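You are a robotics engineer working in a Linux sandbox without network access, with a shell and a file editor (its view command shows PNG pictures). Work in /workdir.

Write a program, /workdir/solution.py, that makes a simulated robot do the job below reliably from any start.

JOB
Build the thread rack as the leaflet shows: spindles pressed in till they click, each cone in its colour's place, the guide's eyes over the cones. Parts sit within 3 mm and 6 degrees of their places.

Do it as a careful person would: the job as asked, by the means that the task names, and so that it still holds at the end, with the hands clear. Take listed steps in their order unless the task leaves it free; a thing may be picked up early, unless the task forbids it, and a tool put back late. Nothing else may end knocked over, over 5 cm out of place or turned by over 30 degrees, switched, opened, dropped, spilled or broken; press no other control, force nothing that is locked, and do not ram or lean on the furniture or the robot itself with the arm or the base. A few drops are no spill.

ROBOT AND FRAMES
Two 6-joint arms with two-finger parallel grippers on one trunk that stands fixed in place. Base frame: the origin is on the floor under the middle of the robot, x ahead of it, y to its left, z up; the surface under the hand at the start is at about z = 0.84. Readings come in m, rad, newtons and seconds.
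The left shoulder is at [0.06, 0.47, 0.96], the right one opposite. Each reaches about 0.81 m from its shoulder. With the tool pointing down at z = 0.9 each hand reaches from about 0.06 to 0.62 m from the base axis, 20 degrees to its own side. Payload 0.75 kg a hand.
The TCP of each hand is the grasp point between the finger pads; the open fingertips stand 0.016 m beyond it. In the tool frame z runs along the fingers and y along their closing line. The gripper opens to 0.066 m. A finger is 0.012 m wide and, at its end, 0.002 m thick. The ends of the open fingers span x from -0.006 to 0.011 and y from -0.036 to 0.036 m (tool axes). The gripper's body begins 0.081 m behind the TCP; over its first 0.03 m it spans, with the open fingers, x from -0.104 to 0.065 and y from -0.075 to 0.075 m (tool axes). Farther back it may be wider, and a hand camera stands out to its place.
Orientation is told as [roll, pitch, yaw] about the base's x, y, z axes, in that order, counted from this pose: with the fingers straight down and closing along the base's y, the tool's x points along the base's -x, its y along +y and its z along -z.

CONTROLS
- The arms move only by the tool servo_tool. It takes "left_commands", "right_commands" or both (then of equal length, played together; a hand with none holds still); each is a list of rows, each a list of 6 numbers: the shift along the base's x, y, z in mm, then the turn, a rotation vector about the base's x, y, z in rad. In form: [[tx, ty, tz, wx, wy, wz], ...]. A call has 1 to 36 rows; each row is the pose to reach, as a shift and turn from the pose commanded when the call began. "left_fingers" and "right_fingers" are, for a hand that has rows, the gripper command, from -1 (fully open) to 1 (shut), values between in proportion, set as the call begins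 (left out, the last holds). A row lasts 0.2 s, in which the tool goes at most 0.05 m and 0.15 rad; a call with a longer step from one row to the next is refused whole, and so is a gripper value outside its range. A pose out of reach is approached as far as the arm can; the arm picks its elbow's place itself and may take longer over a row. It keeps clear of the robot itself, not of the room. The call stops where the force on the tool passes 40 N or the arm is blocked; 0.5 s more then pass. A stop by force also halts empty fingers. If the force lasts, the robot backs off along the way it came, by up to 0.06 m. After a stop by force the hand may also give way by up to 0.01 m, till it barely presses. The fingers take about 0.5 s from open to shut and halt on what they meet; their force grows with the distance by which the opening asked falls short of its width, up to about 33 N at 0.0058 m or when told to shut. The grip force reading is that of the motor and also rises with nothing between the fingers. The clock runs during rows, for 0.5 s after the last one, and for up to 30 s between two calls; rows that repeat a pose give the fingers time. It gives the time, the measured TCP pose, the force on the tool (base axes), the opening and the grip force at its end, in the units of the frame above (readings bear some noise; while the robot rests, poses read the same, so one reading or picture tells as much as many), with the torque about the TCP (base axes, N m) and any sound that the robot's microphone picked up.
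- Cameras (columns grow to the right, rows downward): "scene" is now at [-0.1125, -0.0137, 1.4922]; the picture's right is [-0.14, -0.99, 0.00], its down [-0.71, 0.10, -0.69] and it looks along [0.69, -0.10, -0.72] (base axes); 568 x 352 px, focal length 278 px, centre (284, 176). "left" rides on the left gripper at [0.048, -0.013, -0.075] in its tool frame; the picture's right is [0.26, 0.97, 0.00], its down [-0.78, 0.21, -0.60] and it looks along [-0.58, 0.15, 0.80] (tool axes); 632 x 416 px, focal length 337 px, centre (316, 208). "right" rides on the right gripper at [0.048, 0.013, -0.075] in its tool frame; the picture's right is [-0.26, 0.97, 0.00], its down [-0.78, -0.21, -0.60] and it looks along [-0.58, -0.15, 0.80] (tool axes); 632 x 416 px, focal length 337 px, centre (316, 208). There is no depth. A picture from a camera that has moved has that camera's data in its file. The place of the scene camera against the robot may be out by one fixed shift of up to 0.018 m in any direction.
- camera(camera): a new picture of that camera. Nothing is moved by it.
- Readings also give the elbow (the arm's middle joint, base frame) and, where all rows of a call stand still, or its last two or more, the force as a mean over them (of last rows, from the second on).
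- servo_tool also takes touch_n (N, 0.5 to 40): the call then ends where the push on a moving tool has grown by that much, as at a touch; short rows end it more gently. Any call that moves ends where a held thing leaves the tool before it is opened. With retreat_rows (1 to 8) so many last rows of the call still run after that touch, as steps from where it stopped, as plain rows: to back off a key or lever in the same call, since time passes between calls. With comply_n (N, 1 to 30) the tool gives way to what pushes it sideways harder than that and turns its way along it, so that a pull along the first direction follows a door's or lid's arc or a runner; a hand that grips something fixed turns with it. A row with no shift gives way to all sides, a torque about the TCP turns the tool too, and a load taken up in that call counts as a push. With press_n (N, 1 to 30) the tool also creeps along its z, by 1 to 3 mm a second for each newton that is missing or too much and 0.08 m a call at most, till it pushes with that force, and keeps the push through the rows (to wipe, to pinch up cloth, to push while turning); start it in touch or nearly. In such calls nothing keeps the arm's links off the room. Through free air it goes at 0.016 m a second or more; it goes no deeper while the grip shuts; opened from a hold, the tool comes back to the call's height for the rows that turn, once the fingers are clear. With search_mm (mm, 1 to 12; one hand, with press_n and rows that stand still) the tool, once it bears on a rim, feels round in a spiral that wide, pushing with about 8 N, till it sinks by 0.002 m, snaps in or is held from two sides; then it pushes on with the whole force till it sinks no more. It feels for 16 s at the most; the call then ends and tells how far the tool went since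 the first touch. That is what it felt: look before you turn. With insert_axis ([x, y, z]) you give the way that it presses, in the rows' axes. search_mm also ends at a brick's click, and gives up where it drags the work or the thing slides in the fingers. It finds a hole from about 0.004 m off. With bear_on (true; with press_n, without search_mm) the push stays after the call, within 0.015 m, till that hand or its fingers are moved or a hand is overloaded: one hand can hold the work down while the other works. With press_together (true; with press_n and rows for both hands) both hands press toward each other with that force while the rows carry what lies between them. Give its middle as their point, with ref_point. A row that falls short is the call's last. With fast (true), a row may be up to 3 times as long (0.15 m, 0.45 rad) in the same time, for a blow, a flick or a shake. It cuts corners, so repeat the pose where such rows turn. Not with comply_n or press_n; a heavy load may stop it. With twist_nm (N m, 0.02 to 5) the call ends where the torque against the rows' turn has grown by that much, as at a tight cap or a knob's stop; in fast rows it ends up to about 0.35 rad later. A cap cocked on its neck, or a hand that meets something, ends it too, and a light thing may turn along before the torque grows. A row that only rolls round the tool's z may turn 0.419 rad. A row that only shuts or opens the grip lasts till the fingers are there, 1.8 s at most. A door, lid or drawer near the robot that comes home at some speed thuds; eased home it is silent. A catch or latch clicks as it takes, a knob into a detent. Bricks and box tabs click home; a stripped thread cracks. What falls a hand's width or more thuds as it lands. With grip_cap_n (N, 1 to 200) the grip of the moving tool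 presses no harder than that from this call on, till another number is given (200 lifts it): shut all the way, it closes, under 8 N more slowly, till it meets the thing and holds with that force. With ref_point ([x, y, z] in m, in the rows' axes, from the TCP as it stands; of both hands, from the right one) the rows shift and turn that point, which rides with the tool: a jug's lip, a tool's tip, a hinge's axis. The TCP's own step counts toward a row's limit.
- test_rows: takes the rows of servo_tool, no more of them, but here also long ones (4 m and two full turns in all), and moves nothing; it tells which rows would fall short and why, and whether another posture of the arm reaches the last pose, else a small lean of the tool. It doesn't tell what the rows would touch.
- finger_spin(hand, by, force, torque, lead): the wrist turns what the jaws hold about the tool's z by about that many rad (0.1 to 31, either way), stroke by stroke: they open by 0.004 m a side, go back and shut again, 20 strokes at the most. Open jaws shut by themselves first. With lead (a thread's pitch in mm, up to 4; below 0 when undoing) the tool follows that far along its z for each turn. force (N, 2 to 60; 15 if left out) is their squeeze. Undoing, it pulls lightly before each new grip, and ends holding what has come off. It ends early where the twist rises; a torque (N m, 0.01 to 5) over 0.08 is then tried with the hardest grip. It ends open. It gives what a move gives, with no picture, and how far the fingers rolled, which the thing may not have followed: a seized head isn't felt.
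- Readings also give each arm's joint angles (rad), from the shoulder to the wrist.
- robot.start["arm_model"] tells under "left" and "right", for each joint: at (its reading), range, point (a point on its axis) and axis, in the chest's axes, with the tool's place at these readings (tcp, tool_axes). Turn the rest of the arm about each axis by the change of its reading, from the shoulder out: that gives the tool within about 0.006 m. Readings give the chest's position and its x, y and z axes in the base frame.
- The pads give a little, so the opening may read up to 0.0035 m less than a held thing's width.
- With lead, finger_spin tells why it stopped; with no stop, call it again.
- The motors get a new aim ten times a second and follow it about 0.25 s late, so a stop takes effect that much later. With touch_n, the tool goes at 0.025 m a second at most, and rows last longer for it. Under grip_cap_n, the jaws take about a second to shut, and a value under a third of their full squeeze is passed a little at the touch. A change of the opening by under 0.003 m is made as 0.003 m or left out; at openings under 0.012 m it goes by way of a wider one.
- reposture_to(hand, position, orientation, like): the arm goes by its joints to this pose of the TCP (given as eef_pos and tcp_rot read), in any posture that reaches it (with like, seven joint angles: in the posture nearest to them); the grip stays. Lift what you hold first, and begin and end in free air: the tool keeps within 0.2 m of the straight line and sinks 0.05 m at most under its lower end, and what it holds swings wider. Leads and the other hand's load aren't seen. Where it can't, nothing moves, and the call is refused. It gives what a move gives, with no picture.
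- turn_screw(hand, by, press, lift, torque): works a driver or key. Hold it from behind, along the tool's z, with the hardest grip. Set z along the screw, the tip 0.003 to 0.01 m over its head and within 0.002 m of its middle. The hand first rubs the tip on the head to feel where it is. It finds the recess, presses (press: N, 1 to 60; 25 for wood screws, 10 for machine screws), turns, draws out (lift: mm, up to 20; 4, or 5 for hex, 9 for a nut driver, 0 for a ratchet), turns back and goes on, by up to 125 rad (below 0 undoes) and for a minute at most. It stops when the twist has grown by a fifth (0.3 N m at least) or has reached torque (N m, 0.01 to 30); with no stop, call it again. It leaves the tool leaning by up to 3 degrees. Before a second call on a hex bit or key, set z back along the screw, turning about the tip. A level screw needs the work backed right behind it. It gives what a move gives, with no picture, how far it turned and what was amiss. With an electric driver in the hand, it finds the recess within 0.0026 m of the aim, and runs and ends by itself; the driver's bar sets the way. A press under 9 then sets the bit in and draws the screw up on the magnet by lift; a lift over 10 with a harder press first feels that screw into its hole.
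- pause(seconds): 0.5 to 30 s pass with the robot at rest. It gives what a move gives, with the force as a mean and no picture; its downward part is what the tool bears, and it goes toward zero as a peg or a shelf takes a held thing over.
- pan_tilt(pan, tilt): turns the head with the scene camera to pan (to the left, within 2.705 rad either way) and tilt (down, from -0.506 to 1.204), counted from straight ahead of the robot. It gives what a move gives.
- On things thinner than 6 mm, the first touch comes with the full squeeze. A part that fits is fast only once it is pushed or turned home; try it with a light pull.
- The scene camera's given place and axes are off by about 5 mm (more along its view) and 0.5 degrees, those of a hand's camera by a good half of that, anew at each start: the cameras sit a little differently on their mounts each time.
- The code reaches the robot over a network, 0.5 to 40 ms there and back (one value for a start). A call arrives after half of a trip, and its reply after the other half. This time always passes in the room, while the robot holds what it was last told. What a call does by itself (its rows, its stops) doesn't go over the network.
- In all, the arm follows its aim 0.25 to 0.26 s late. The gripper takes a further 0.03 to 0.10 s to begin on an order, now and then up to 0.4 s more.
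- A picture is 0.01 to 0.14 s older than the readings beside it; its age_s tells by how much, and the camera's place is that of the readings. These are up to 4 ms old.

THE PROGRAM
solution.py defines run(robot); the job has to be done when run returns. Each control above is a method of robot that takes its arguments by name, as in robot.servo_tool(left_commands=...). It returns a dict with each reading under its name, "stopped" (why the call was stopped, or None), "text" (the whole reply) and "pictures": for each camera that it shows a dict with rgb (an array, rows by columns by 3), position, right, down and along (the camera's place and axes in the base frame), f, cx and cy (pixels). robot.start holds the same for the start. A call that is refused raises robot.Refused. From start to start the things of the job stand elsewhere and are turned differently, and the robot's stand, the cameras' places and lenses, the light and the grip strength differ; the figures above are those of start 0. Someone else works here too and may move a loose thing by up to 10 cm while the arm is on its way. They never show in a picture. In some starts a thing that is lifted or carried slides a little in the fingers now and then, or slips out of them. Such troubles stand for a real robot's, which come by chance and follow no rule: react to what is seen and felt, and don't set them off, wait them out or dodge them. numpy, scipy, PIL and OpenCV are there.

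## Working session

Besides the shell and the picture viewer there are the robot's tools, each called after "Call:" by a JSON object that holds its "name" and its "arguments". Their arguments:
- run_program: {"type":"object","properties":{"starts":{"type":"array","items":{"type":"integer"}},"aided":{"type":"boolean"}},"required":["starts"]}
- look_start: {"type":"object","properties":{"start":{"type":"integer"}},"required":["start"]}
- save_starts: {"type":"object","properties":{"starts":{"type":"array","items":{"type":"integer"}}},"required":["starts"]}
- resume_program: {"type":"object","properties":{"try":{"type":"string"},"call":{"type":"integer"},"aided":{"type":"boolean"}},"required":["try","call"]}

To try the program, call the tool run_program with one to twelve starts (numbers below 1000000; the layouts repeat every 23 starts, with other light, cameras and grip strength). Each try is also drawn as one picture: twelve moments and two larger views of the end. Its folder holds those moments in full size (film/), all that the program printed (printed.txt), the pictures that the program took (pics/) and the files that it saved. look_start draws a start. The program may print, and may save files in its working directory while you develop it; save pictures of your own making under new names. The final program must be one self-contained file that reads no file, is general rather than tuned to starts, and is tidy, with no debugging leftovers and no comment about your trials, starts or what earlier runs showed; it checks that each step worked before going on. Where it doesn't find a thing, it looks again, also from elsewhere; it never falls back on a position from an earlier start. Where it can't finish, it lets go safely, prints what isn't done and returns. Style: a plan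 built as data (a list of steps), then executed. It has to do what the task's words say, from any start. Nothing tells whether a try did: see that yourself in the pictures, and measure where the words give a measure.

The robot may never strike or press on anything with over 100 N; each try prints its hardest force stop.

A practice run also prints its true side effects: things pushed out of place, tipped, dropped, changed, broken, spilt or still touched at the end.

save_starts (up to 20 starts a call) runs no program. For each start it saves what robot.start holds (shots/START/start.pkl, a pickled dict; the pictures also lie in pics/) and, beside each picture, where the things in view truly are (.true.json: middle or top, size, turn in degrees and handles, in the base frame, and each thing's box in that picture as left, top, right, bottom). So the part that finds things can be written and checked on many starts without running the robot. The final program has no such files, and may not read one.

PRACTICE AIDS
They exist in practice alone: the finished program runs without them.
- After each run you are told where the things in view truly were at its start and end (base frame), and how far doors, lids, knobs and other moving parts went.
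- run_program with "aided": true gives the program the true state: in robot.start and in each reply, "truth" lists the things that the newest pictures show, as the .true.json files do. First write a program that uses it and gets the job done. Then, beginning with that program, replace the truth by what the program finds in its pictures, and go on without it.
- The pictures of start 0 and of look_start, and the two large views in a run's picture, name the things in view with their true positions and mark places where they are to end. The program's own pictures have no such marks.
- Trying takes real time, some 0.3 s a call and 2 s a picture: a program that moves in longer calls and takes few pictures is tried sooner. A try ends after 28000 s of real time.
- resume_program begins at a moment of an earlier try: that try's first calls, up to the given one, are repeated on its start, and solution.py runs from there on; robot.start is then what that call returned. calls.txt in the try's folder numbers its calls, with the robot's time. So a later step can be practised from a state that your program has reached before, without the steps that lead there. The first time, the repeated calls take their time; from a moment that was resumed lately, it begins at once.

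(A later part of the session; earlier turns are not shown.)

View /tmp/m163b.png

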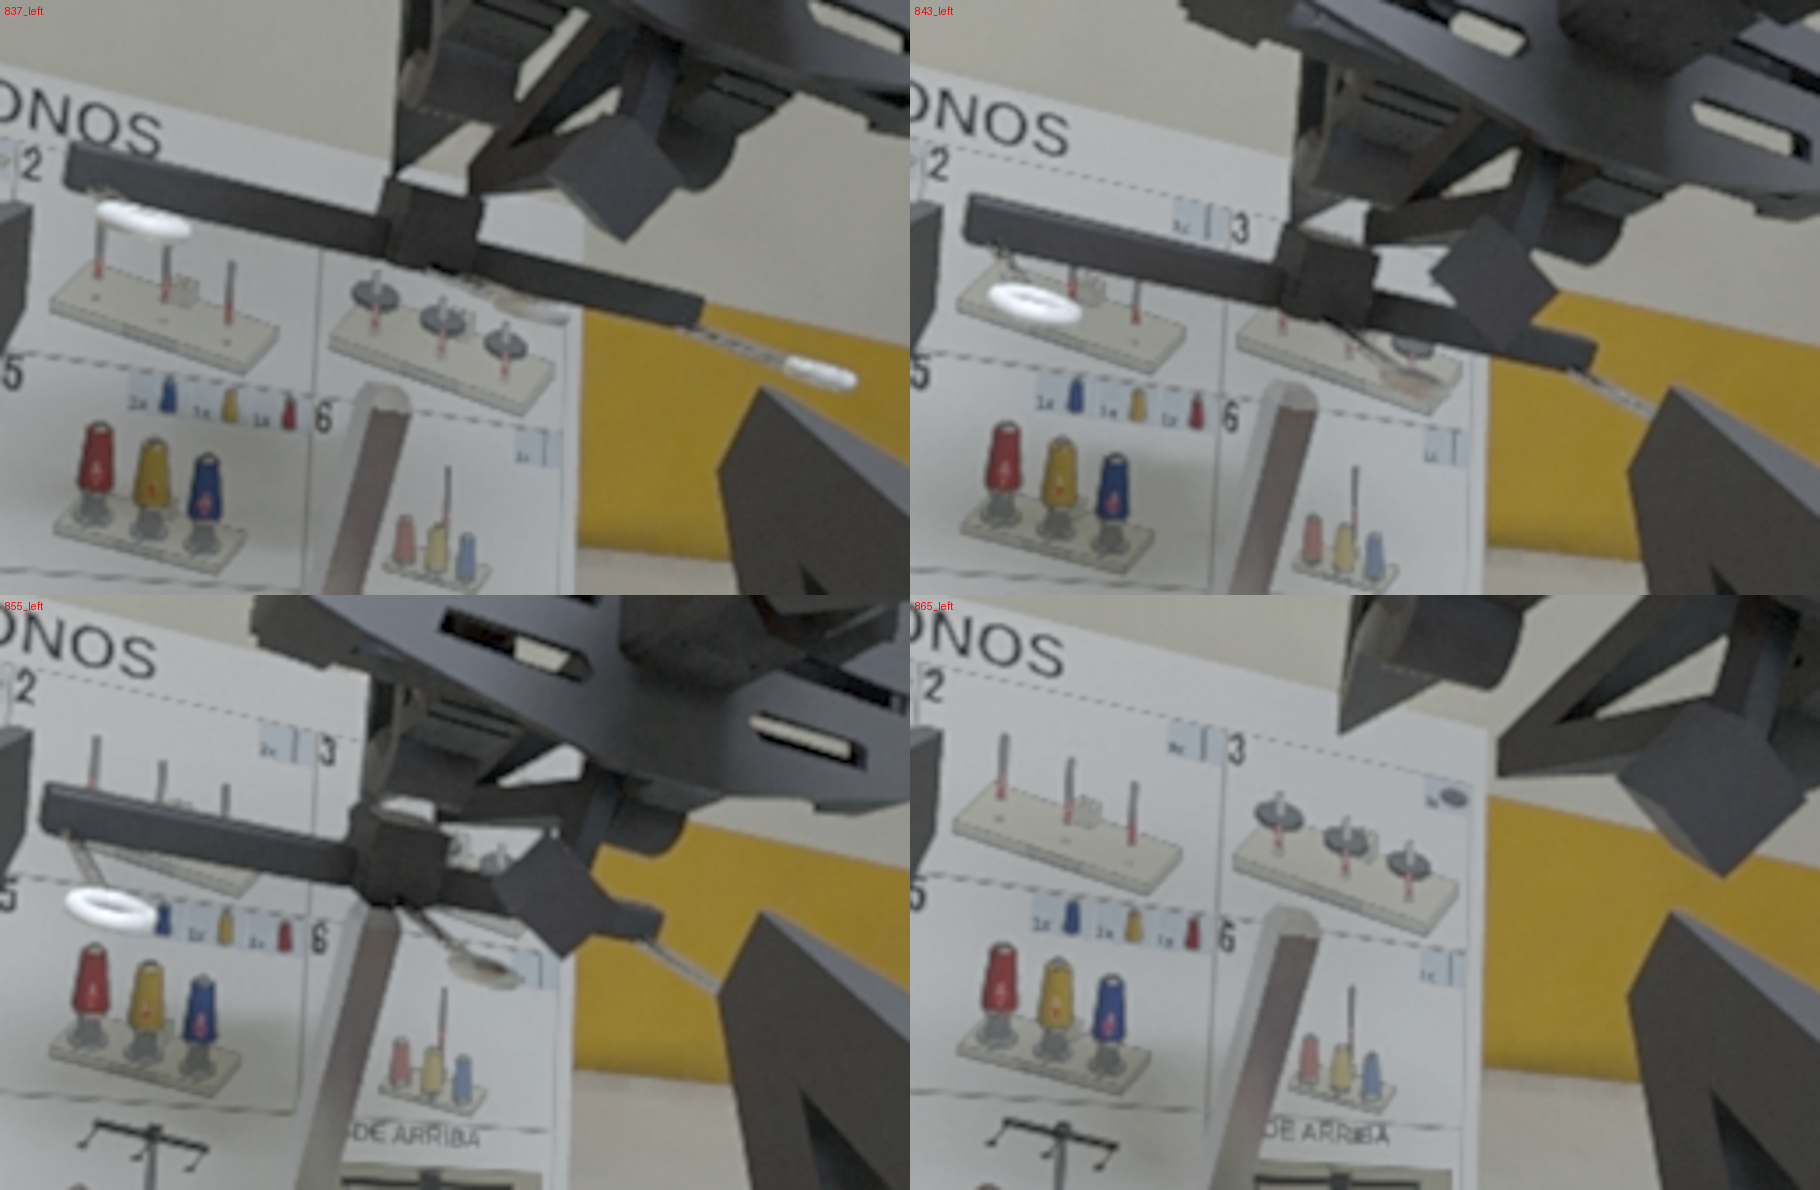

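```bash
cd /workdir && ls -lt dev | head -40; cat build.py; nproc
```

```text
total 772
-rw-r--r-- 1 agent agent    689 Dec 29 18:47 x14.py
-rw-r--r-- 1 agent agent   1602 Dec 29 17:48 moves.py
-rw-r--r-- 1 agent agent    576 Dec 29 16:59 probe.py
-rw-r--r-- 1 agent agent   1288 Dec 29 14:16 mounted.py
-rw-r--r-- 1 agent agent   2125 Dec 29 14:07 x13.py
-rw-r--r-- 1 agent agent   1357 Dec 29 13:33 jumps.py
-rw-r--r-- 1 agent agent    298 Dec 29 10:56 x12.py
-rw-r--r-- 1 agent agent   5187 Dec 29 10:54 hooks.py
-rw-r--r-- 1 agent agent   1280 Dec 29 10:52 refits2.py
-rw-r--r-- 1 agent agent   1344 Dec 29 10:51 refits.py
-rw-r--r-- 1 agent agent    148 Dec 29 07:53 x11.py
-rw-r--r-- 1 agent agent    551 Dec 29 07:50 v16.py
-rw-r--r-- 1 agent agent    473 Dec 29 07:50 v15.py
-rw-r--r-- 1 agent agent    112 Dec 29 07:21 x10.py
-rw-r--r-- 1 agent agent    623 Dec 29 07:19 v14.py
-rw-r--r-- 1 agent agent    826 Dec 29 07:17 pq.py
-rw-r--r-- 1 agent agent   1136 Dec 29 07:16 pushes.py
-rw-r--r-- 1 agent agent   1043 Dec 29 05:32 t3.py
-rw-r--r-- 1 agent agent    753 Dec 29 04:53 x9.py
-rw-r--r-- 1 agent agent   1381 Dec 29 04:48 elbow.py
-rw-r--r-- 1 agent agent   2173 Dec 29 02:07 v13.py
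-rw-r--r-- 1 agent agent   1257 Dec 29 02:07 moved.py
-rw-r--r-- 1 agent agent    125 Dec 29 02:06 ed.py
-rw-r--r-- 1 agent agent    556 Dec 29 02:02 lying.py
-rw-r--r-- 1 agent agent    492 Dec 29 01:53 p5.py
-rw-r--r-- 1 agent agent    364 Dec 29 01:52 final.py
-rw-r--r-- 1 agent agent   1308 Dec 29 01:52 rel.py
-rw-r--r-- 1 agent agent   1115 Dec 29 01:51 slips.py
-rw-r--r-- 1 agent agent   1753 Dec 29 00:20 dbg.py
-rw-r--r-- 1 agent agent   1774 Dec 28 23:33 v8.py
-rw-r--r-- 1 agent agent    965 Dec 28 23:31 s3.py
-rw-r--r-- 1 agent agent   1044 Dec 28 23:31 s2.py
-rw-r--r-- 1 agent agent   1849 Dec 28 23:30 v12.py
-rw-r--r-- 1 agent agent    964 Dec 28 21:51 v11.py
-rw-r--r-- 1 agent agent   1659 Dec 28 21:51 v5.py
-rw-r--r-- 1 agent agent   1039 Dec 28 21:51 v9.py
-rw-r--r-- 1 agent agent   1084 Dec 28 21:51 v10.py
-rw-r--r-- 1 agent agent   1503 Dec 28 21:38 state.py
-rw-r--r-- 1 agent agent   1333 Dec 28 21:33 s1.py
#!/usr/bin/env python3
"""build.py [experiment.py [run call]] : final build, or dev build with hooks and an experiment"""
import glob,sys,pickle,base64,zlib
s=''.join(open(f).read().rstrip('\n')+'\n\n\n' for f in sorted(glob.glob('/workdir/src/*.py'))).rstrip('\n')+'\n'
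if len(sys.argv)>1:
    s+=open('/workdir/dev/dbg.py').read()+open('/workdir/dev/state.py').read()+open('/workdir/dev/hooks.py').read()
    st=None
    if len(sys.argv)>2:
        st=pickle.load(open(glob.glob(f'/workdir/runs/{sys.argv[2]}/states.pkl')[0],'rb'))[int(sys.argv[3])]
    s+='RESUME=pickle.loads(zlib.decompress(base64.b64decode(%r)))\n'%base64.b64encode(zlib.compress(pickle.dumps(st)))
    s+=open('/workdir/dev/'+sys.argv[1]).read()+'\ndef run(robot): dev_run(robot,body)\n'
open('/workdir/solution.py','w').write(s);compile(s,'solution.py','exec');print(s.count('\n'),'lines')
2
```

```bash
cd /workdir && cat src/i_kinds.py src/f_arm.py; sed -n 1,66p src/c_kit.py
```

```text
# ---------------------------------------------------------------------------
# The kinds of things: how they look, rest and are gripped
# ---------------------------------------------------------------------------
TIP_MIDDLE = 4.5
LOWER_TIP, UPPER_TIP = (-0.5, 15.4), (9.5, 16.3)


@dataclasses.dataclass(frozen=True)
class Grip:
    """A way to grip a thing, in mm and degrees: the point `pinch` (x, z) of the tool goes to the thing's `spot`.
    A grip that `gives` serves to pass the thing to the other hand. The fingers `dip` lower, if the ground lets them."""
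    spot: tuple
    pinch: tuple
    tilts: range
    best_tilt: float
    width: float
    opening: float
    gives: bool = False
    azimuth: float = 0
    cost: float = 0
    dip: float = 0


@dataclasses.dataclass(frozen=True)
class Hold:
    """The tool's pose in a thing's own axes."""
    pose: np.ndarray
    grip: Grip
    cost: float


@dataclasses.dataclass(frozen=True, eq=False)
class Kind:
    """A kind of thing. It is sought in its `area` of the board by the `tint` of its `coloured` solids, in any of its
    `stances`, or else as a lying rod. It may be set down in its `rests`. Others may stand on a `floor`."""
    shape: Shape
    grips: tuple = ()
    symmetry: int = 36
    tint: Tint = None
    girth: float = 0.0
    stances: tuple = ()
    rests: tuple = ()
    coloured: slice = dataclasses.field(default_factory=lambda: slice(None))
    area: np.ndarray = dataclasses.field(default_factory=lambda: TABLE_AREA)
    floor: bool = False
    soft: bool = False

    @property
    def loose(self):
        return bool(self.stances or self.grips)

    @property
    def rod(self):
        return self.loose and not self.stances

    def anchor(self):
        return np.vstack([solid.corners for solid in self.shape.solids[self.coloured]]).mean(0)

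    def turns(self):
        """The turns about its own z that leave the thing as it is."""
        return np.array([pose(rotation=rot(Z, 2 * math.pi * i / self.symmetry)) for i in range(self.symmetry)])

    def holds(self):
        holds = []
        for grip in self.grips:
            for tilt, camera_below in itertools.product(grip.tilts, (False, True)):
                axes = grip_axes(grip.azimuth * DEG, tilt * DEG) @ rot(Z, math.pi * camera_below)
                pinch = [2 * TIP_MIDDLE - grip.pinch[0] if camera_below else grip.pinch[0], 0, grip.pinch[1]]
                holds.append(Hold(pose((grip.spot - axes @ pinch) * MM, axes), grip,
                                  grip.cost + abs(tilt - grip.best_tilt) / 40 + 2.5 * camera_below))
        return holds

    def end_for_end(self, where):
        return where @ pose(2 * self.shape.middle, rot(X, math.pi))

    def plausibility(self, view, where):
        if not self.tint:
            return 1.0
        return min(1, 1.6 * view.tinted(self, where)) * (1 if lean(where) < 45 * DEG else 0.85)


def turned(tilt, headings):
    return tuple(rot(Z, a * DEG) @ rot(Y, tilt * DEG) for a in headings)


UPRIGHT = turned(0, [0])
ALL_ROUND = range(0, 360, 15)
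BLACK = Tint((-0.06, 0.07, -0.4), (0.1, 0.1, 0.55))
GREY = Tint((-0.07, 0.06, 0.45), (0.07, 0.05, 0.35))
CREAM = Tint((-0.02, -0.04, 0.92), (0.1, 0.1, 0.25))
THREADS = {"red": Tint((0.93, 0.04, -0.2), (0.3, 0.2, 0.5)), "yellow": Tint((0.17, -0.85, 0.3), (0.2, 0.35, 0.6)),
           "blue": Tint((-0.34, 0.6, 0.0), (0.2, 0.2, 0.6))}

BASE_KIND = Kind(BASE, (), 1, CREAM, 0.11, turned(0, range(-48, 49, 6)), coloured=slice(1),
                 area=np.outer([-0.9, 0.9], BOARD_HALF), floor=True)
SPINDLE_KIND = Kind(SPINDLE, (Grip((0, 0, 36), (3.5, 5), range(25, 86, 5), 45, 10, 32),
                              Grip((0, 0, 54), (3.5, 5), range(25, 86, 5), 45, 10, 32, cost=0.8),
                              Grip((0, 0, 72), (3.5, 5), range(25, 86, 5), 45, 10, 32, cost=2),
                              Grip((3.5, 0, 38), UPPER_TIP, range(40, 86, 5), 60, 10, 28, cost=2),
                              Grip((0, 0, 75), (3.5, 7), range(45, 86, 10), 65, 10, 28, gives=True)),
                    girth=0.01, rests=turned(90, range(0, 360, 90)))
PAD_KIND = Kind(PAD, (Grip((0, 0, 5.5), (1.5, 12), range(0, 51, 5), 25, 55.8, 66, dip=1.5),), 36, GREY, 0.05,
                UPRIGHT, UPRIGHT, soft=True)
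HOLDER_KIND = Kind(HOLDER, (Grip((0, 0, 21), (3, 9), range(0, 91, 6), 30, 33, 56),), 36, BLACK, 0.034,
                   UPRIGHT + turned(97, ALL_ROUND), UPRIGHT)
CONE_KINDS = {colour: Kind(CONE, (Grip((0, 0, 62), (3.5, 6), range(30, 91, 5), 50, 45, 66),), 36, tint, 0.045,
                           UPRIGHT + turned(95.7, ALL_ROUND), UPRIGHT, slice(1, 2)) for colour, tint in THREADS.items()}
MAST_KIND = Kind(MAST, tuple(Grip((x, 0, z), pinch, range(45, 96, 5), 70, 12, 34, gives=z < 150, cost=cost)
                             for z in (185, 170, 105, 90)
                             for x, pinch, cost in ((0, (3.5, 4), 0), (4.5, UPPER_TIP, 1))),
                 4, girth=0.012, rests=turned(90, range(0, 360, 90)))
GUIDE_KIND = Kind(GUIDE, (Grip((2, 0, 13.5), LOWER_TIP, range(20, 56, 5), 45, 21.4, 40),
                          Grip((3, 0, 16.5), LOWER_TIP, range(60, 96, 5), 70, 21.4, 40),
                          Grip((0, 45, 2.5), LOWER_TIP, range(5, 46, 10), 25, 9, 30, gives=True, azimuth=-90),
                          Grip((0, -45, 2.5), LOWER_TIP, range(5, 46, 10), 25, 9, 30, gives=True, azimuth=90)),
                  1, BLACK, 0.018, turned(0, range(-90, 91, 6)), turned(0, (-30, 0, 30)), slice(2))
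# ---------------------------------------------------------------------------
# An arm: its calibration, and moves that allow for the softness and friction of its joints
# ---------------------------------------------------------------------------
class Trouble(Exception):
    """A step did not go as meant."""


class Lost(Trouble):
    """A thing was sought all over the table in vain."""


JOINT_SIGNS = {"left": np.array([-1, 1, 1, -1, 1, -1]), "right": np.ones(6)}
JOINT_OFFSET_DOUBT = np.full(6, 0.025)
JOINT_SAG_DOUBT = np.array([0, 0.004, 0.005, 0.03, 0.03, 0.03])
JOINT_PLAY_DOUBT = np.array([0, 0, 0, 0.008, 0.008, 0.008])
NEARBY_DOUBT = doubts(0.7, 0.25)
SAG = np.array([0, 0.0036, 0.0033, 0.018, 0.014, 0.0])
FRICTION = np.array([0.005, 0.004, 0.004, 0.005, 0.005, 0.005])
LOAD_FRICTION = np.array([0, 0.0018, 0.0018, 0, 0, 0])
SOFTNESS = np.array([0.0036, 0.0036, 0.0033, 0.018, 0.014, 0.014])


class Arm(Body):
    """Its pose is where the tool truly is; q are the joint angles as read."""
    known = True

    def __init__(self, robot, belief, name):
        super().__init__(belief, name)
        self.robot, self.side = robot, SIDES[name]
        self.shoulder = SHOULDER * [1, self.side, 1]
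        self.errors = belief.add(np.r_[JOINT_OFFSET_DOUBT, JOINT_SAG_DOUBT, JOINT_PLAY_DOUBT])
        belief.fade(self.part, 0, np.diag(NEARBY_DOUBT ** 2))
        self.fingers = {side: Body(belief, "finger", FINGERS[side], 1.0 * MM) for side in (1, -1)}
        self.q = self.planned = self.aim = self.held = self.grip = self.partner = self.way_out = None
        self.trim, self.heard, self.pose_key, self.last_pose = np.zeros(3), "", None, None
        self.read(robot.start)
        self.camera = Body(belief, name)
        self.camera.put(self.pose @ camera_mount(self.side), doubts((2, 2, 3.5), 0.35), self)

    # -- calibration --
    def error_terms(self, q):
        load = weight_torques(self.shoulder, q)
        return np.stack([np.ones_like(load), load, np.tanh(load / 0.05)], -2)

    def bend(self, q):
        return (self.error_terms(q) * self.belief.value[self.errors].reshape(3, 6)).sum(-2)

    def tool(self, q):
        return links(self.shoulder, q + self.bend(q))[0] @ small_move(self.belief.value[self.part])

    def angles_for(self, poses):
        true = joint_angles(self.shoulder, np.asarray(poses) @ inverse(small_move(self.belief.value[self.part])))
        return true - self.bend(true - self.bend(true))

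    @property
    def pose(self):
        key = (self.q.tobytes(), self.belief.value[self.part.start:self.errors.stop].tobytes())
        if key != self.pose_key:
            self.pose_key, self.last_pose = key, self.tool(self.q)
        return self.last_pose

    def sway(self):
        out = np.zeros((6, len(self.belief.value)))
        twists = joint_twists(self.shoulder, self.q + self.bend(self.q))
        out[:, self.errors] = np.tile(twists.T, 3) * self.error_terms(self.q).ravel()
        out[:, self.part] = adjoint(self.pose)
        return out

    def jolt_doubt(self):
        return doubts(2.5, 0.6), None

    def read(self, reply):
        """Takes over the readings of a reply."""
        rotation = Rotation.from_euler("xyz", reply[self.name + "_tcp_rot"]).as_matrix() @ TOOL_DOWN
        q = joint_angles(self.shoulder, pose(reply[self.name + "_eef_pos"], rotation))
        if self.q is not None:
            self.belief.fade(self.part, math.exp(-norm(q - self.q) / 0.8 - 0.003), np.diag(NEARBY_DOUBT ** 2))
        self.q, self.width, self.force = q, reply[self.name + "_gripper_width"], np.array(reply[self.name + "_force"])
        for side, finger in self.fingers.items():
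            finger.put(self.pose @ pose((0, side * self.width / 2, 0)), doubts((0.1, 0.3, 0.1), 0.2), self)

    def solids(self, q=None, width=None):
        """(shape, pose) of the palm, the camera's case, the limbs and, last, the two fingers."""
        q, width = self.q if q is None else q, self.width if width is None else width
        tool, _, points = links(self.shoulder, q + self.bend(q))
        return ([(PALM, tool), (CAMERA_CASES[self.side], tool)]
                + [(ball, pose(at)) for ball, at in zip(LIMB_BALLS, LIMB_WEIGHTS @ points)]
                + [(FINGERS[side], tool @ pose((0, side * width / 2, 0))) for side in (1, -1)])

    # -- moves --
    def take_reply(self, reply):
        self.read(reply)
        self.partner.read(reply)
        self.heard += str(reply.get("heard") or "")
        return reply

    def lead(self, q, way):
        """How far a joint's aim must lie beyond q for it to stay (way 0) or to move (way 1 or -1)."""
        load = weight_torques(self.shoulder, q)
        return -SAG * load + way * (FRICTION + LOAD_FRICTION * np.abs(load))

    def reset_aim(self):
        """Makes the aim known again after a call that left it open. The tool must be in free air."""
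        aim = self.q + self.lead(self.q, 0)
        tool = links(self.shoulder, aim)[0]
        angles = Rotation.from_matrix(tool[:3, :3] @ TOOL_DOWN).as_euler("xyz")
        self.take_reply(self.robot.reposture_to(
            hand=self.name, position=tool[:3, 3].tolist(), orientation=angles.tolist(),
            like=np.insert(aim * JOINT_SIGNS[self.name], 2, 0).tolist()))
        self.aim, self.planned = tool, self.q

    def send(self, aims, opening=None):
        """Plays tool poses as rows, in as many calls as they need."""
        poses = [self.aim]
        for aim in aims:
            step = gap(poses[-1], aim)
            poses += between(poses[-1], aim, int(max(norm(step[:3]) / 0.048, norm(step[3:]) / 0.125)) + 1)
        fingers = {} if opening is None else {self.name + "_fingers": float(np.clip(1 - 2 * opening / WIDEST, -1, 1))}
        poses.pop(0)
        while poses:
            rows = np.array([gap(self.aim, p) for p in poses[:36]]) * [1000, 1000, 1000, 1, 1, 1]
            rows = rows[:np.argmax(np.r_[norm(rows[:, 3:]) > 1.6, True])]
            reply = self.take_reply(self.robot.servo_tool(**{self.name + "_commands": rows.tolist()}, **fingers))
            if reply["stopped"]:
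                self.aim, self.planned = links(self.shoulder, self.q)[0], self.q
                raise Trouble(f"the {self.name} arm was stopped: {reply['stopped']}")
            if "out of reach" in reply["text"]:
                self.aim, self.planned = links(self.shoulder, self.q + self.lead(self.q, 0))[0], self.q
                raise Trouble(f"the {self.name} arm fell short")
            self.aim, poses = poses[len(rows) - 1], poses[len(rows):]

    def follow(self, path, opening=None):
        """Goes through closely spaced joint angles without looking at the readings on the way."""
        ways = np.tanh(np.diff(path, axis=0, prepend=[self.q]) / 0.002)
        self.send(links(self.shoulder, path + self.lead(path, ways))[0], opening)
        self.planned, self.trim = path[-1], np.zeros(3)

    def slide(self, goal):
        """Moves the tool along a straight line, or as near it as the joints go, slowly, in one go."""
        start = self.tool(self.planned)
        count = int(norm(gap(start, goal) * [1, 1, 1, 0.15, 0.15, 0.15]) / (8 * MM)) + 1
        self.follow(np.clip(self.angles_for(between(start, goal, count)), LOWEST - SPARE, HIGHEST + SPARE))

    def reachable(self, poses):
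        q = self.angles_for(poses)
        if joint_room(q).min() < -SPARE:
            raise Trouble(f"the {self.name} arm does not reach")
        return q

    def lagging(self, q):
        """Which way, and how clearly, shoulder and elbow have yet to turn to reach these angles."""
        behind = (q - self.q) * (LOAD_FRICTION > 0) / 0.003
        return behind - np.clip(behind, -1, 1)

    def step(self, goal):
        """One short move that also takes out what the last one missed. The waist would stick on a
        small turn and then jump, so the wrist makes up for it."""
        plan, aim = self.reachable(goal), moved(goal, self.trim)
        q, way = self.angles_for(aim), np.tanh((plan - self.planned) / 0.001 + self.lagging(plan))
        off = q[0] - self.q[0]
        way[0] = 0.6 * np.sign(off) * (abs(off) > 0.006)
        if not way[0]:
            sideways = np.cross(UP, apply(aim, [0, 0, -HAND]) - self.shoulder)
            q = self.angles_for(moved(aim, 0, np.cross(aim[:3, Z], sideways) * off / HAND))
        self.send([links(self.shoulder, q + self.lead(q, way))[0]])
        self.planned, miss = plan, goal[:3, 3] - self.pose[:3, 3]
        if not way[0]:
            self.trim = np.clip(self.trim + 0.5 * miss, -5 * MM, 5 * MM)
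        return miss

    def glide(self, goal, stride):
        """Moves the tool along a straight line in corrected steps. False if something holds it up."""
        start = self.tool(self.planned)
        way = goal[:3, 3] - start[:3, 3]
        for target in between(start, goal, int(norm(way) / stride) + 1):
            lag = self.step(target) @ unit(way)
            if lag > 11 * MM or (lag > 4 * MM and self.force[Z] * unit(way)[Z] < -7):
                return False
        return True

    def settle(self, goal, play):
        """Takes out what is left of a miss; play is what may stay of it, along x, y and z."""
        for _ in range(3):
            if norm((goal[:3, 3] - self.pose[:3, 3]) / play) > 1:
                self.step(goal)

    def push(self, tool, point, force):
        """Bears straight down through a point, and steers the tool back over this pose."""
        q = self.reachable(moved(tool, (tool - self.pose)[:3, 3] * [0.4, 0.4, -1]))
        torques = joint_twists(self.shoulder, q) @ np.r_[-force * UP, np.cross(point, -force * UP)]
        self.send([links(self.shoulder, q + self.lead(q, np.tanh(self.lagging(q))) + SOFTNESS * torques)[0]] * 2)
        self.planned, self.trim = self.q, np.zeros(3)

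    def set_fingers(self, opening):
        self.send([self.aim] * 4, opening)

    @property
    def gripping(self):
        return self.width > (0.55 * self.grip.width - 1) * MM

    @property
    def clicked(self):
        return self.heard.rfind("snap") > self.heard.rfind("pop")
# ---------------------------------------------------------------------------
# The kit. Each shape has its origin in the middle of its foot.
# ---------------------------------------------------------------------------
TABLE = 0.84
BOARD_TOP = TABLE + 11 * MM
BOARD_HALF = np.array([150, 360]) * MM
TABLE_AREA = np.array([[-210, -600], [280, 600]]) * MM
STAND_PLACES = [(-95, 180), (0, 180), (95, 180)]
MAST_BLOCK_PLACE = (50, 325)
BASE_TOP = 18
HOLE_PLACES = {"left": (-22, 85), "middle": (-22, 0), "right": (-22, -85)}
SOCKET_PLACE = (42, 0)


def round_shape(solids, rims):
    return Shape(solids, [circle(z, r) for z, r in rims], solids)


def make_base():
    slab = (-60, 60, -125, 125, 0, BASE_TOP)
    x = SOCKET_PLACE[0]
    socket = (x - 13.7, x + 13.7, -13.7, 13.7, BASE_TOP, 44)
    edges = block_edges(*slab) + block_edges(*socket) + rectangle(x - 6.6, x + 6.6, -6.6, 6.6, 44)
    return Shape([block(*slab), block(*socket)], edges + [circle(BASE_TOP, 5.35, at) for at in HOLE_PLACES.values()])


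def make_guide():
    hub, bar = (-10.7, 10.7, -10.7, 10.7, 0, 21.7), (-4.5, 4.5, -91.3, 91.3, 0.5, 11.5)
    solids, edges = [block(*hub), block(*bar)], block_edges(*hub) + block_edges(*bar)
    for _, y in HOLE_PLACES.values():
        solids += [Frustum(1.5, 8.4, 4.5, 8.4, 5, (-64, y)), block(-56, -4.5, y - 1.3, y + 1.3, 1.7, 4.3)]
        edges += [circle(3, 8.9, (-64, y)), circle(3, 4.6, (-64, y))]
    return Shape(solids, edges)


BOARD = Shape([block(-150, 150, -360, 360, -11, 0)], rectangle(-148.3, 148.3, -358.3, 358.3, 0))
TABLE_TOP = Shape([block(-212, 470, -610, 610, -100, -11)])
BARE_TABLE = Shape([block(-190, 195, -570, 570, -100, -11)])
STAND = round_shape([Frustum(0, 13.9, 19.5, 13.9)], [(0, 13.9), (19.5, 13.9)])
MAST_BLOCK = Shape([block(-20, 20, -20, 20, 0, 29.5)], block_edges(-20, 20, -20, 20, 0, 29.5))
LEAFLET = Shape([Hull([(x, y, z) for y in (-235, 235) for x, z in ((195, -11), (330, 275), (400, 275), (400, -11))])])
BASE = make_base()
GUIDE = make_guide()
SPINDLE = round_shape([Frustum(0, 5, 84, 5), Frustum(84, 5, 90, 3.4)], [(0, 5), (84, 5), (90, 3.4)])
PAD = round_shape([Frustum(0, 27.9, 9, 27.9, 5.6)], [(0, 27.9), (9, 27.9), (9, 5.6), (0, 5.6)])
HOLDER = round_shape([Frustum(0, 18.9, 36, 14.5, 5.55)], [(0, 18.9), (36, 14.5), (36, 5.55), (0, 5.55)])
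CONE = round_shape([Frustum(0, 23.5, 9.5, 22.4), Frustum(9.5, 27.7, 97, 19), Frustum(97, 10.3, 106, 9.5, 6.9)],
                   [(0, 23.5), (9.5, 27.7), (97, 19), (97, 10.3), (106, 9.5), (106, 6.9), (0, 20.9)])
MAST = Shape([block(-6, 6, -6, 6, 0, 196), block(-4.5, 4.5, -4.5, 4.5, 196, 200)],
             block_edges(-6, 6, -6, 6, 0, 196) + rectangle(-4.5, 4.5, -4.5, 4.5, 200))

# ---------------------------------------------------------------------------
# The robot's build
# ---------------------------------------------------------------------------
SIDES = {"left": 1, "right": -1}
SHOULDER = np.array([0.06, 0.47, 0.96])
UPPER_ARM, FOREARM, HAND = np.array([0.06, 0.0, 0.3]), 0.3, 0.1997
WRIST_TO_TOOL = rot(Y, math.pi / 2)
LOWEST = np.array([-2.0, -1.5, 0.42, -2.97, 0.14, -2.97])
HIGHEST = np.array([2.0, 1.15, 2.7, 2.97, 2.1, 2.97])
SPARE = 0.04
WIDEST = 66 * MM
PADS_GIVE = 1.3 * MM
DECK = Shape([block(-200, 220, -700, 700, 600, 835)])
CAMERA_AXES = np.array([[-0.2562, 0.9666, 0], [-0.7758, -0.2056, -0.5965], [-0.5766, -0.1528, 0.8026]]).T
```

```bash
cd /workdir && cat dev/hooks.py dev/state.py dev/dbg.py; cat dev/x14.py dev/probe.py dev/x13.py; ls runs/05[0-2]*/
```

```text
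# ---- dev hooks ----
import pickle,time,traceback,os,base64,zlib
np.set_printoptions(precision=1,suppress=True,linewidth=220)
DETAIL=[];SAVE=True;OUT='.'
def note(*a): DETAIL.append(' '.join(map(str,a)))
class Log:
    def __init__(s,robot):
        s.truth={};s.robot=robot;s.start=robot.start;s.Refused=robot.Refused;s.log=[];s.add('start',{},robot.start)
    def add(s,n,k,r):
        if 'left_eef_pos' in r: s.last=r
        if r.get('truth'): s.truth={'now':r['truth']}
        r=dict(r)
        if SAVE: r['pictures']={c:{**p,'rgb':cv2.imencode('.png',p['rgb'])[1]} for c,p in (r.get('pictures') or {}).items()}
        s.log.append((n,k,r))
    def __getattr__(s,n):
        def f(**k):
            r=getattr(s.robot,n)(**k);s.add(n,k,r)
            extra=[l for l in r['text'].split('\n') if l and (not l.startswith(('left','right','chest','head','t:','truth','force stops so far','Force stops so far')) or 'of reach' in l)] if n!='camera' else []
            extra=[l for l in extra if not l.startswith('Played') or len(l)>60]
            extra=[l for l in extra if not l.startswith('stops so far')]
            if extra and n not in('reposture_to','pan_tilt'): note('   #%d'%(len(s.log)-1),n,{a:b for a,b in k.items() if 'commands' not in a},' | '.join(extra)[:400])
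            return r
        return f
def terr(job,t):
    e=truth_error(t,getattr(job.robot,'truth',{}).get('now',[]))
    return '' if e is None or norm(e[0])>60 else str(e[0].round().astype(int)).replace('  ',' ').replace('[ ','[')
_look=Lookout.look;LOOKS={}
def look(self,arm=None,*a,**k):
    t0=time.time();st=dump_state(self);st['c']=st['c'].astype(np.float32);LOOKS[len(self.robot.log)]=(arm and arm.name,st)
    v=_look(self,arm,*a,**k);n=len(self.robot.log)-1
    note('#%d look %s %.1fs'%(n,arm.name if arm else 'head',time.time()-t0),' '.join('%s%d/%d%s'%(t.name[:3],100*v.sights[t][0],v.sights[t][1],terr(self,t) if ERRS else '') for t in self.things+self.fingers if v.sights.get(t,(0,0))[1]>=12 and t.name!='stand'),
         'LOST:' if any(not t.known for t in self.things) else '',*[t.name for t in self.things if not t.known])
    cv2.imwrite(OUT+'/o%04d.jpg'%n,overlay(self,v),[1,88])
    return v
Lookout.look=look
ERRS=True
STATES={}
def mark(job,label):
    n=len(job.robot.log)-1;STATES[n]=(label,dump_state(job));note('== call',n,'t=%.0f'%job.robot.last['t'],label)
def dev_run(robot,body):
    L=Log(robot);t0=time.time()
    try: body(L)
    except Exception: print(traceback.format_exc()[-1500:])
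    finally:
        print('calls',len(L.log),'pics',sum(n=='camera' for n,_,_ in L.log),'t',L.last['t'],'real %.0f'%(time.time()-t0))
        open(OUT+'/detail.txt','w').write('\n'.join(DETAIL)+'\n')
        if SAVE: pickle.dump(L.log,open('log.pkl','wb'));pickle.dump(STATES,open('states.pkl','wb'));pickle.dump(LOOKS,open('looks.pkl','wb'))
_step=Arm.step
def step(self,goal):
    m=_step(self,goal);note('      step %s z %.1f miss'%(self.name[0],goal[2,3]*1000),m*1000,'F',self.force,'w %.1f'%(self.width*1000));return m
Arm.step=step
def rel(job,t,seat):
    g=gap(seat,t.pose);return 'rel %s tilt %s sd %s'%(g[:3]*1000,swing(seat[:3,2],t.pose[:3,2])/DEG,np.sqrt(np.diag(t.doubt(t.pose[:3,3],job.base)))*1000)
def truths(job,name):
    return [(x['centre'],x['tilt'],x['foot_top_z']) for x in job.robot.truth.get('now',[]) if x['name']==name]

def show(l):
    h=l.hold
    return '%s%d/%d(%.1f)'%(l.arm.name[0].upper(),math.acos(-h.pose[2,2])/DEG+.5,h.grip.spot[2],l.cost)+('*' if h.pose[2,0]<-.01 else '')
def spy(cls,name,text=lambda self,r,*a:'',marked=False):
    f=getattr(cls,name)
    def g(self,*a,**k):
        t0=time.time();r=f(self,*a,**k);note('  >',name,'#%d'%(len(self.robot.log)-1),'%.1fs'%(time.time()-t0),text(self,r,*a))
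        if marked: mark(self,name)
        return r
    setattr(cls,name,g)
spy(Planner,'plan_legs',lambda s,r,t,*a:t[0].name+' '+'+'.join(map(show,r)))
spy(Handler,'grasp',lambda s,r,t,l:'%s %s w %.1f F %.0f'%(r,t.name,l.arm.width*1000,s.robot.last[l.arm.name+'_finger_force']))
spy(Handler,'watch',lambda s,r,*a:str(r and r.name))
spy(Handler,'enter',lambda s,r,a,seat:rel(s,a.held,seat.pose))
for _n in('set_down','hand_over','clear_the_way','recover'): spy(Handler,_n)
spy(Lookout,'search');_rf=Lookout.refit_held
def refit_held(self,v,a,g,e):
    p=a.held.pose;_rf(self,v,a,g,e);d=gap(p,a.held.pose)
    if norm(d)>0: note('  > refit_held','%.0fmm/%.0fdeg'%(norm(d[:3])*1e3,norm(d[3:])/DEG),terr(self,a.held),'0%.0fmm%.2f'%(norm(d[:3])*1e3,v.sights[a.held][0]))
Lookout.refit_held=refit_held
spy(Arm,'push',lambda s,r,t,p,F:'%s %s F %s %s'%(F,gap(t,s.pose)[:3]*1000,s.force,s.heard))
spy(Handler,'leave_in_seat',lambda s,r,a,seat,o:str(seat.off_plumb(s.guide)*1000) if seat.tips else '')
_print=print
def print(*a): _print(*a);note('!!',*a)
_carry_out=Job.carry_out
def carry_out(self,step):
    if step in self.done: return
    _carry_out(self,step);mark(self,'%s %s %s'%(step.part,step.place,gap(self.seat(step).pose,self.done[step].pose)[:3]*1000))
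Job.carry_out=carry_out
_survey=Job.survey
def survey(self):
    if RESUME: return load_state(self,RESUME[1])
    _survey(self);mark(self,'surveyed')
Job.survey=survey
real_run=run
def dump_state(job):
    bodies=[job.head]+job.things+job.fingers+[a.camera for a in job.arms];allb=bodies+job.arms
    ix=lambda b:None if b is None else allb.index(b)
    return dict(v=job.belief.value.copy(),c=job.belief.cov.copy(),b=[(b.offset,ix(b.parent),(b.missing,getattr(b,'depth',0),getattr(b,'mounted',0),b.may_move,getattr(b,'lost_at',None))) for b in bodies],
      a=[(a.q,a.aim,a.planned,ix(a.held),a.width) for a in job.arms],g=[a.held.kind.grips.index(a.grip) if a.held else None for a in job.arms],m=[(k.part,k.place,ix(t)) for k,t in job.done.items()],f=[p for _,p in job.furniture])
def load_state(job,s):
    bodies=[job.head]+job.things+job.fingers+[a.camera for a in job.arms];allb=bodies+job.arms
    ob=lambda i:None if i is None else allb[i]
    job.belief.value,job.belief.cov=s['v'].copy(),s['c'].copy()
    for b,(o,p,c) in zip(bodies,s['b']): b.offset,b.parent=o,ob(p);b.missing,b.depth,b.mounted=c[:3];b.may_move=c[3] if len(c)>3 else b.may_move;b.lost_at=c[4] if len(c)>4 else None
    for a,(q,aim,e,h,w) in zip(job.arms,s['a']): a.q,a.aim,a.planned,a.held,a.width=q,aim,e,ob(h),w
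    job.done={Step(a,b):ob(i) for a,b,i in s.get('m',[])}
    for a,g in zip(job.arms,s.get('g',[])): a.grip=None if g is None else a.held.kind.grips[g]
    for a in job.arms:
        if a.held and a.grip and a.held.kind.soft: a.held.shape=Squashed(a.held.kind.shape,a.held.offset[Y,:3],(a.width+PADS_GIVE)/a.grip.width/MM)
    job.furniture[1:]=list(zip([TABLE_TOP,LEAFLET],s['f'][-2:]))
def overlay(cell,view,sc=2):
    im=cv2.resize((255*(view.rgb[...,::-1]/255)**.8).astype(np.uint8),None,fx=sc,fy=sc,interpolation=cv2.INTER_CUBIC)
    bodies=cell.placed+([f for a in cell.arms for f in a.fingers.values()] if view.arm else [])
    placed=[(b,(b.shape,b.pose,b.rim)) for b in bodies]
    for b in bodies:
        tr=view.trace(b.shape,b.pose,cell.blockers(view,b))
        if not len(tr.points): continue
        uv=view.project(apply(b.pose,tr.points));s=view.sights.get(b,(0,0))
        c=(0,255,0) if s[0]>.3 else (0,0,255)
        for p in uv: im[int(round(p[1]*sc+(sc-1)/2)):,int(round(p[0]*sc+(sc-1)/2)):][:sc//2+1,:sc//2+1]=c
        if len(uv)>10: cv2.putText(im,'%d/%d'%(s[0]*100,s[1]),tuple((uv.min(0)*sc).astype(int)),0,.25*sc,(255,0,255),1,cv2.LINE_AA)
    return im
TRUE_NAMES={'pad':'cone pad','holder':'cone holder','cone':'cone of thread','mast':'square mast','guide':'thread guide','spindle':'spindle','base':'thread rack base'}
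def truth_error(t,truth):
    c=[x for x in truth if x['name']==TRUE_NAMES.get(t.name.split()[-1])]
    if not c or t.offset is None: return None
    x=min(c,key=lambda x:norm(t.middle-x['centre']));return (t.middle-x['centre'])*1000,lean(t.pose)/DEG,x['tilt']

def swing(a,b):
    axis=np.cross(a,b);return unit(axis)*math.atan2(norm(axis),np.dot(a,b))
def _doubt(self,point,other=None):
    rates=adjoint(pose(-point))[:3]@(self.sway()-(other.sway() if other else 0));return rates@self.belief.cov@rates.T
Body.doubt=_doubt
Job.cones=property(lambda s:{c:s.named(c+' cone')[0] for c in CONE_KINDS})
Job.pads=property(lambda s:s.named('pad'));Job.holders=property(lambda s:s.named('holder'));Job.spindles=property(lambda s:s.named('spindle'));Job.guide=property(lambda s:s.named('guide')[0])
def body(robot):
    job=Job(robot)
    for t in job.named('pad')+job.named('holder'): t.mounted=True
    _map=job.map_table
    def map_table(view):
        _map(view)
        print('base',job.base.known)
        pools={n:job.named(n) for n in('spindle','pad','holder')}
        for step in PLAN[:9]:
            seat=job.seat(step);t=pools[step.part].pop()
            t.put(seat.pose,CLICKED_DOUBT,seat.host);t.mounted=True;t.may_move=False;t.depth=seat.depth;job.done[step]=t
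    job.map_table=map_table
    job.make_sure_of_=job.make_sure_of
    job.survey()
    job.look()
    job.carry_out(PLAN[9])
    job.look()
spy(Handler,'line_up',lambda s,r,a,t,o:str(gap(a.pose,t)[:3]*1000))
import numpy as np
def show(r):
    for k in ('t','left_eef_pos','left_tcp_rot','left_force','right_eef_pos','right_tcp_rot','right_force','right_wrist_torque','right_gripper_width','right_joint angles','stopped','heard'):
        print(k,r.get(k))
def run(robot):
    show(robot.start);print(robot.start.get('text','')[:900])
    seen=set()
    for c in ('scene','left','right'):
        r=robot.camera(camera=c)
        for x in r.get('truth') or []:
            s='%s %s tilt %s'%(x['name'],x.get('centre'),x.get('tilt'))
            if s not in seen: seen.add(s);print(s)
def tr(job,label):
    job.robot.pause(seconds=.5) if 0 else None
    print(label,[(x['name'][-4:],[round(v*1000) for v in x['centre']],x['tilt']) for x in job.robot.truth['now'] if x['name'] in('cone pad','spindle','thread rack base') and (x['centre'][1]<-.08 or 'base' in x['name'])],[a.heard[-12:] for a in job.arms][:1])
def body(robot):
    job=Job(robot);job.survey()
    for a in job.arms: a.reset_aim()
    step=Step('pad','right');pad=job.done[step];seat=job.seat(step)
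    job.look();tr(job,'start')
    T=job.robot.truth['now']
    tp=min((x for x in T if x['name']=='cone pad'),key=lambda x:x['centre'][1]);ts=min((x for x in T if x['name']=='spindle'),key=lambda x:x['centre'][1])
    off=np.array([-3,14,0])*MM
    pad.put(moved(seat.pose,off),SEATED_DOUBT*3,seat.host)
    d=unit(off);roll=16*DEG
    def tools():
        out=[]
        mid=seat.pose[:3,3]+d*(norm(off)+23*MM)/2+UP*8.5*MM
        y=d*math.cos(roll)-UP*math.sin(roll);z=-UP*math.cos(roll)-d*math.sin(roll)
        for s,t in itertools.product((1,-1),range(-50,51,10)):
            R=np.c_[np.cross(s*y,z),s*y,z]@rot(Y,t*DEG)
            out.append(pose(mid-R@[.004,0,.015],R))
        return np.array(out)
    best=[]
    for arm in job.arms:
        P=tools();q=arm.angles_for(P);q2=arm.angles_for(backed(P,.075))
        room=np.minimum(joint_room(q),joint_room(q2));cl=clearance(arm,q,54*MM,job.obstacles(pad,job.base))
        best+=[(min(room[i],.3)+20*min(cl[i],.004)-.3*abs(P[i,Z,X]),i,arm) for i in range(len(P))]
    c,i,arm=max(best,key=lambda b:b[0]);print('best',c,i,arm.name)
    goal=tools()[i]
    job.make_way(arm,arm.angles_for([goal,backed(goal,.075)]),WIDEST)
    job.travel(arm,arm.reachable(backed(goal,.075)),54*MM)
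    job.look(arm);arm.slide(backed(tools()[i],.02));job.look(arm);tr(job,'above')
    print(arm.glide(tools()[i],5*MM));job.look(arm);tr(job,'down')
    for k in range(4):
        arm.set_fingers(0);job.look(arm);print('w',arm.width,arm.force);tr(job,'shut')
    arm.set_fingers(54*MM);arm.slide(backed(goal,.075));job.look(arm);tr(job,'left')
    job.robot.pause(seconds=10);job.look(arm);tr(job,'later')
runs/050_start147/:
calls.txt
film
film.png
pics
printed.txt
solution.py

runs/051_start147/:
calls.txt
film
film.png
pics
printed.txt
solution.py

runs/052_start150/:
calls.txt
detail.txt
film
film.png
log.pkl
looks.pkl
o0012.jpg
o0014.jpg
o0016.jpg
o0018.jpg
o0020.jpg
o0022.jpg
o0023.jpg
o0026.jpg
o0030.jpg
o0032.jpg
o0034.jpg
o0036.jpg
o0038.jpg
o0041.jpg
o0043.jpg
o0045.jpg
o0047.jpg
o0049.jpg
o0051.jpg
o0053.jpg
o0055.jpg
o0058.jpg
o0061.jpg
o0063.jpg
o0065.jpg
o0067.jpg
o0069.jpg
o0072.jpg
o0074.jpg
o0076.jpg
o0078.jpg
o0080.jpg
o0082.jpg
o0084.jpg
o0086.jpg
o0089.jpg
o0091.jpg
o0093.jpg
o0095.jpg
o0097.jpg
o0100.jpg
o0102.jpg
o0104.jpg
o0106.jpg
o0108.jpg
o0110.jpg
o0112.jpg
o0114.jpg
o0117.jpg
o0119.jpg
o0121.jpg
o0123.jpg
o0125.jpg
o0128.jpg
o0130.jpg
o0132.jpg
o0134.jpg
o0136.jpg
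o0138.jpg
o0140.jpg
o0142.jpg
o0145.jpg
o0148.jpg
o0150.jpg
o0152.jpg
o0154.jpg
o0156.jpg
o0159.jpg
o0161.jpg
o0163.jpg
o0165.jpg
o0167.jpg
o0169.jpg
o0171.jpg
o0173.jpg
o0176.jpg
o0178.jpg
o0180.jpg
o0182.jpg
o0184.jpg
o0187.jpg
o0189.jpg
o0191.jpg
o0193.jpg
o0195.jpg
o0197.jpg
o0199.jpg
o0201.jpg
o0204.jpg
o0206.jpg
o0208.jpg
o0210.jpg
o0212.jpg
o0215.jpg
o0217.jpg
o0219.jpg
o0221.jpg
o0223.jpg
o0225.jpg
o0227.jpg
o0229.jpg
o0232.jpg
o0235.jpg
o0237.jpg
o0239.jpg
o0241.jpg
o0243.jpg
o0246.jpg
o0248.jpg
o0250.jpg
o0252.jpg
o0254.jpg
o0256.jpg
o0258.jpg
o0260.jpg
o0263.jpg
o0265.jpg
o0267.jpg
o0269.jpg
o0271.jpg
o0274.jpg
o0276.jpg
o0278.jpg
o0280.jpg
o0282.jpg
o0284.jpg
o0286.jpg
o0288.jpg
o0291.jpg
o0293.jpg
o0295.jpg
o0297.jpg
o0299.jpg
o0302.jpg
o0304.jpg
o0306.jpg
o0308.jpg
o0310.jpg
o0312.jpg
o0314.jpg
o0316.jpg
o0319.jpg
o0322.jpg
o0324.jpg
o0326.jpg
o0328.jpg
o0330.jpg
o0333.jpg
o0335.jpg
o0337.jpg
o0339.jpg
o0341.jpg
o0343.jpg
o0345.jpg
o0347.jpg
o0350.jpg
o0352.jpg
o0354.jpg
o0356.jpg
o0358.jpg
o0361.jpg
o0363.jpg
o0365.jpg
o0367.jpg
o0369.jpg
o0371.jpg
o0373.jpg
o0375.jpg
o0378.jpg
o0380.jpg
o0382.jpg
o0384.jpg
o0386.jpg
o0389.jpg
o0391.jpg
o0393.jpg
o0395.jpg
o0397.jpg
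o0399.jpg
o0401.jpg
o0403.jpg
o0406.jpg
o0409.jpg
o0411.jpg
o0413.jpg
o0415.jpg
o0417.jpg
o0420.jpg
o0422.jpg
o0424.jpg
o0426.jpg
o0428.jpg
o0430.jpg
o0432.jpg
o0434.jpg
o0437.jpg
o0439.jpg
o0441.jpg
o0443.jpg
o0445.jpg
o0448.jpg
o0450.jpg
o0452.jpg
o0454.jpg
o0456.jpg
o0458.jpg
o0460.jpg
o0462.jpg
o0465.jpg
o0467.jpg
o0469.jpg
o0471.jpg
o0473.jpg
o0476.jpg
o0478.jpg
o0480.jpg
o0482.jpg
o0484.jpg
o0486.jpg
o0488.jpg
o0490.jpg
o0493.jpg
o0496.jpg
o0498.jpg
o0500.jpg
o0502.jpg
o0504.jpg
o0507.jpg
o0509.jpg
o0511.jpg
o0513.jpg
o0515.jpg
o0517.jpg
o0519.jpg
o0521.jpg
o0524.jpg
o0526.jpg
o0528.jpg
o0530.jpg
o0532.jpg
o0535.jpg
o0537.jpg
o0539.jpg
o0541.jpg
o0543.jpg
o0545.jpg
o0547.jpg
o0549.jpg
o0552.jpg
o0554.jpg
o0556.jpg
o0558.jpg
o0560.jpg
o0563.jpg
o0565.jpg
o0567.jpg
o0569.jpg
o0571.jpg
o0573.jpg
o0575.jpg
o0577.jpg
o0580.jpg
o0583.jpg
o0585.jpg
o0587.jpg
o0589.jpg
o0591.jpg
o0594.jpg
o0596.jpg
o0598.jpg
o0600.jpg
o0602.jpg
o0604.jpg
o0606.jpg
o0608.jpg
o0611.jpg
o0613.jpg
o0615.jpg
o0617.jpg
o0619.jpg
o0622.jpg
o0624.jpg
o0626.jpg
o0628.jpg
o0630.jpg
o0632.jpg
o0634.jpg
o0636.jpg
o0639.jpg
o0641.jpg
o0643.jpg
o0645.jpg
o0647.jpg
o0650.jpg
o0652.jpg
o0654.jpg
o0656.jpg
o0658.jpg
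o0660.jpg
o0662.jpg
o0664.jpg
pics
printed.txt
solution.py
states.pkl
```

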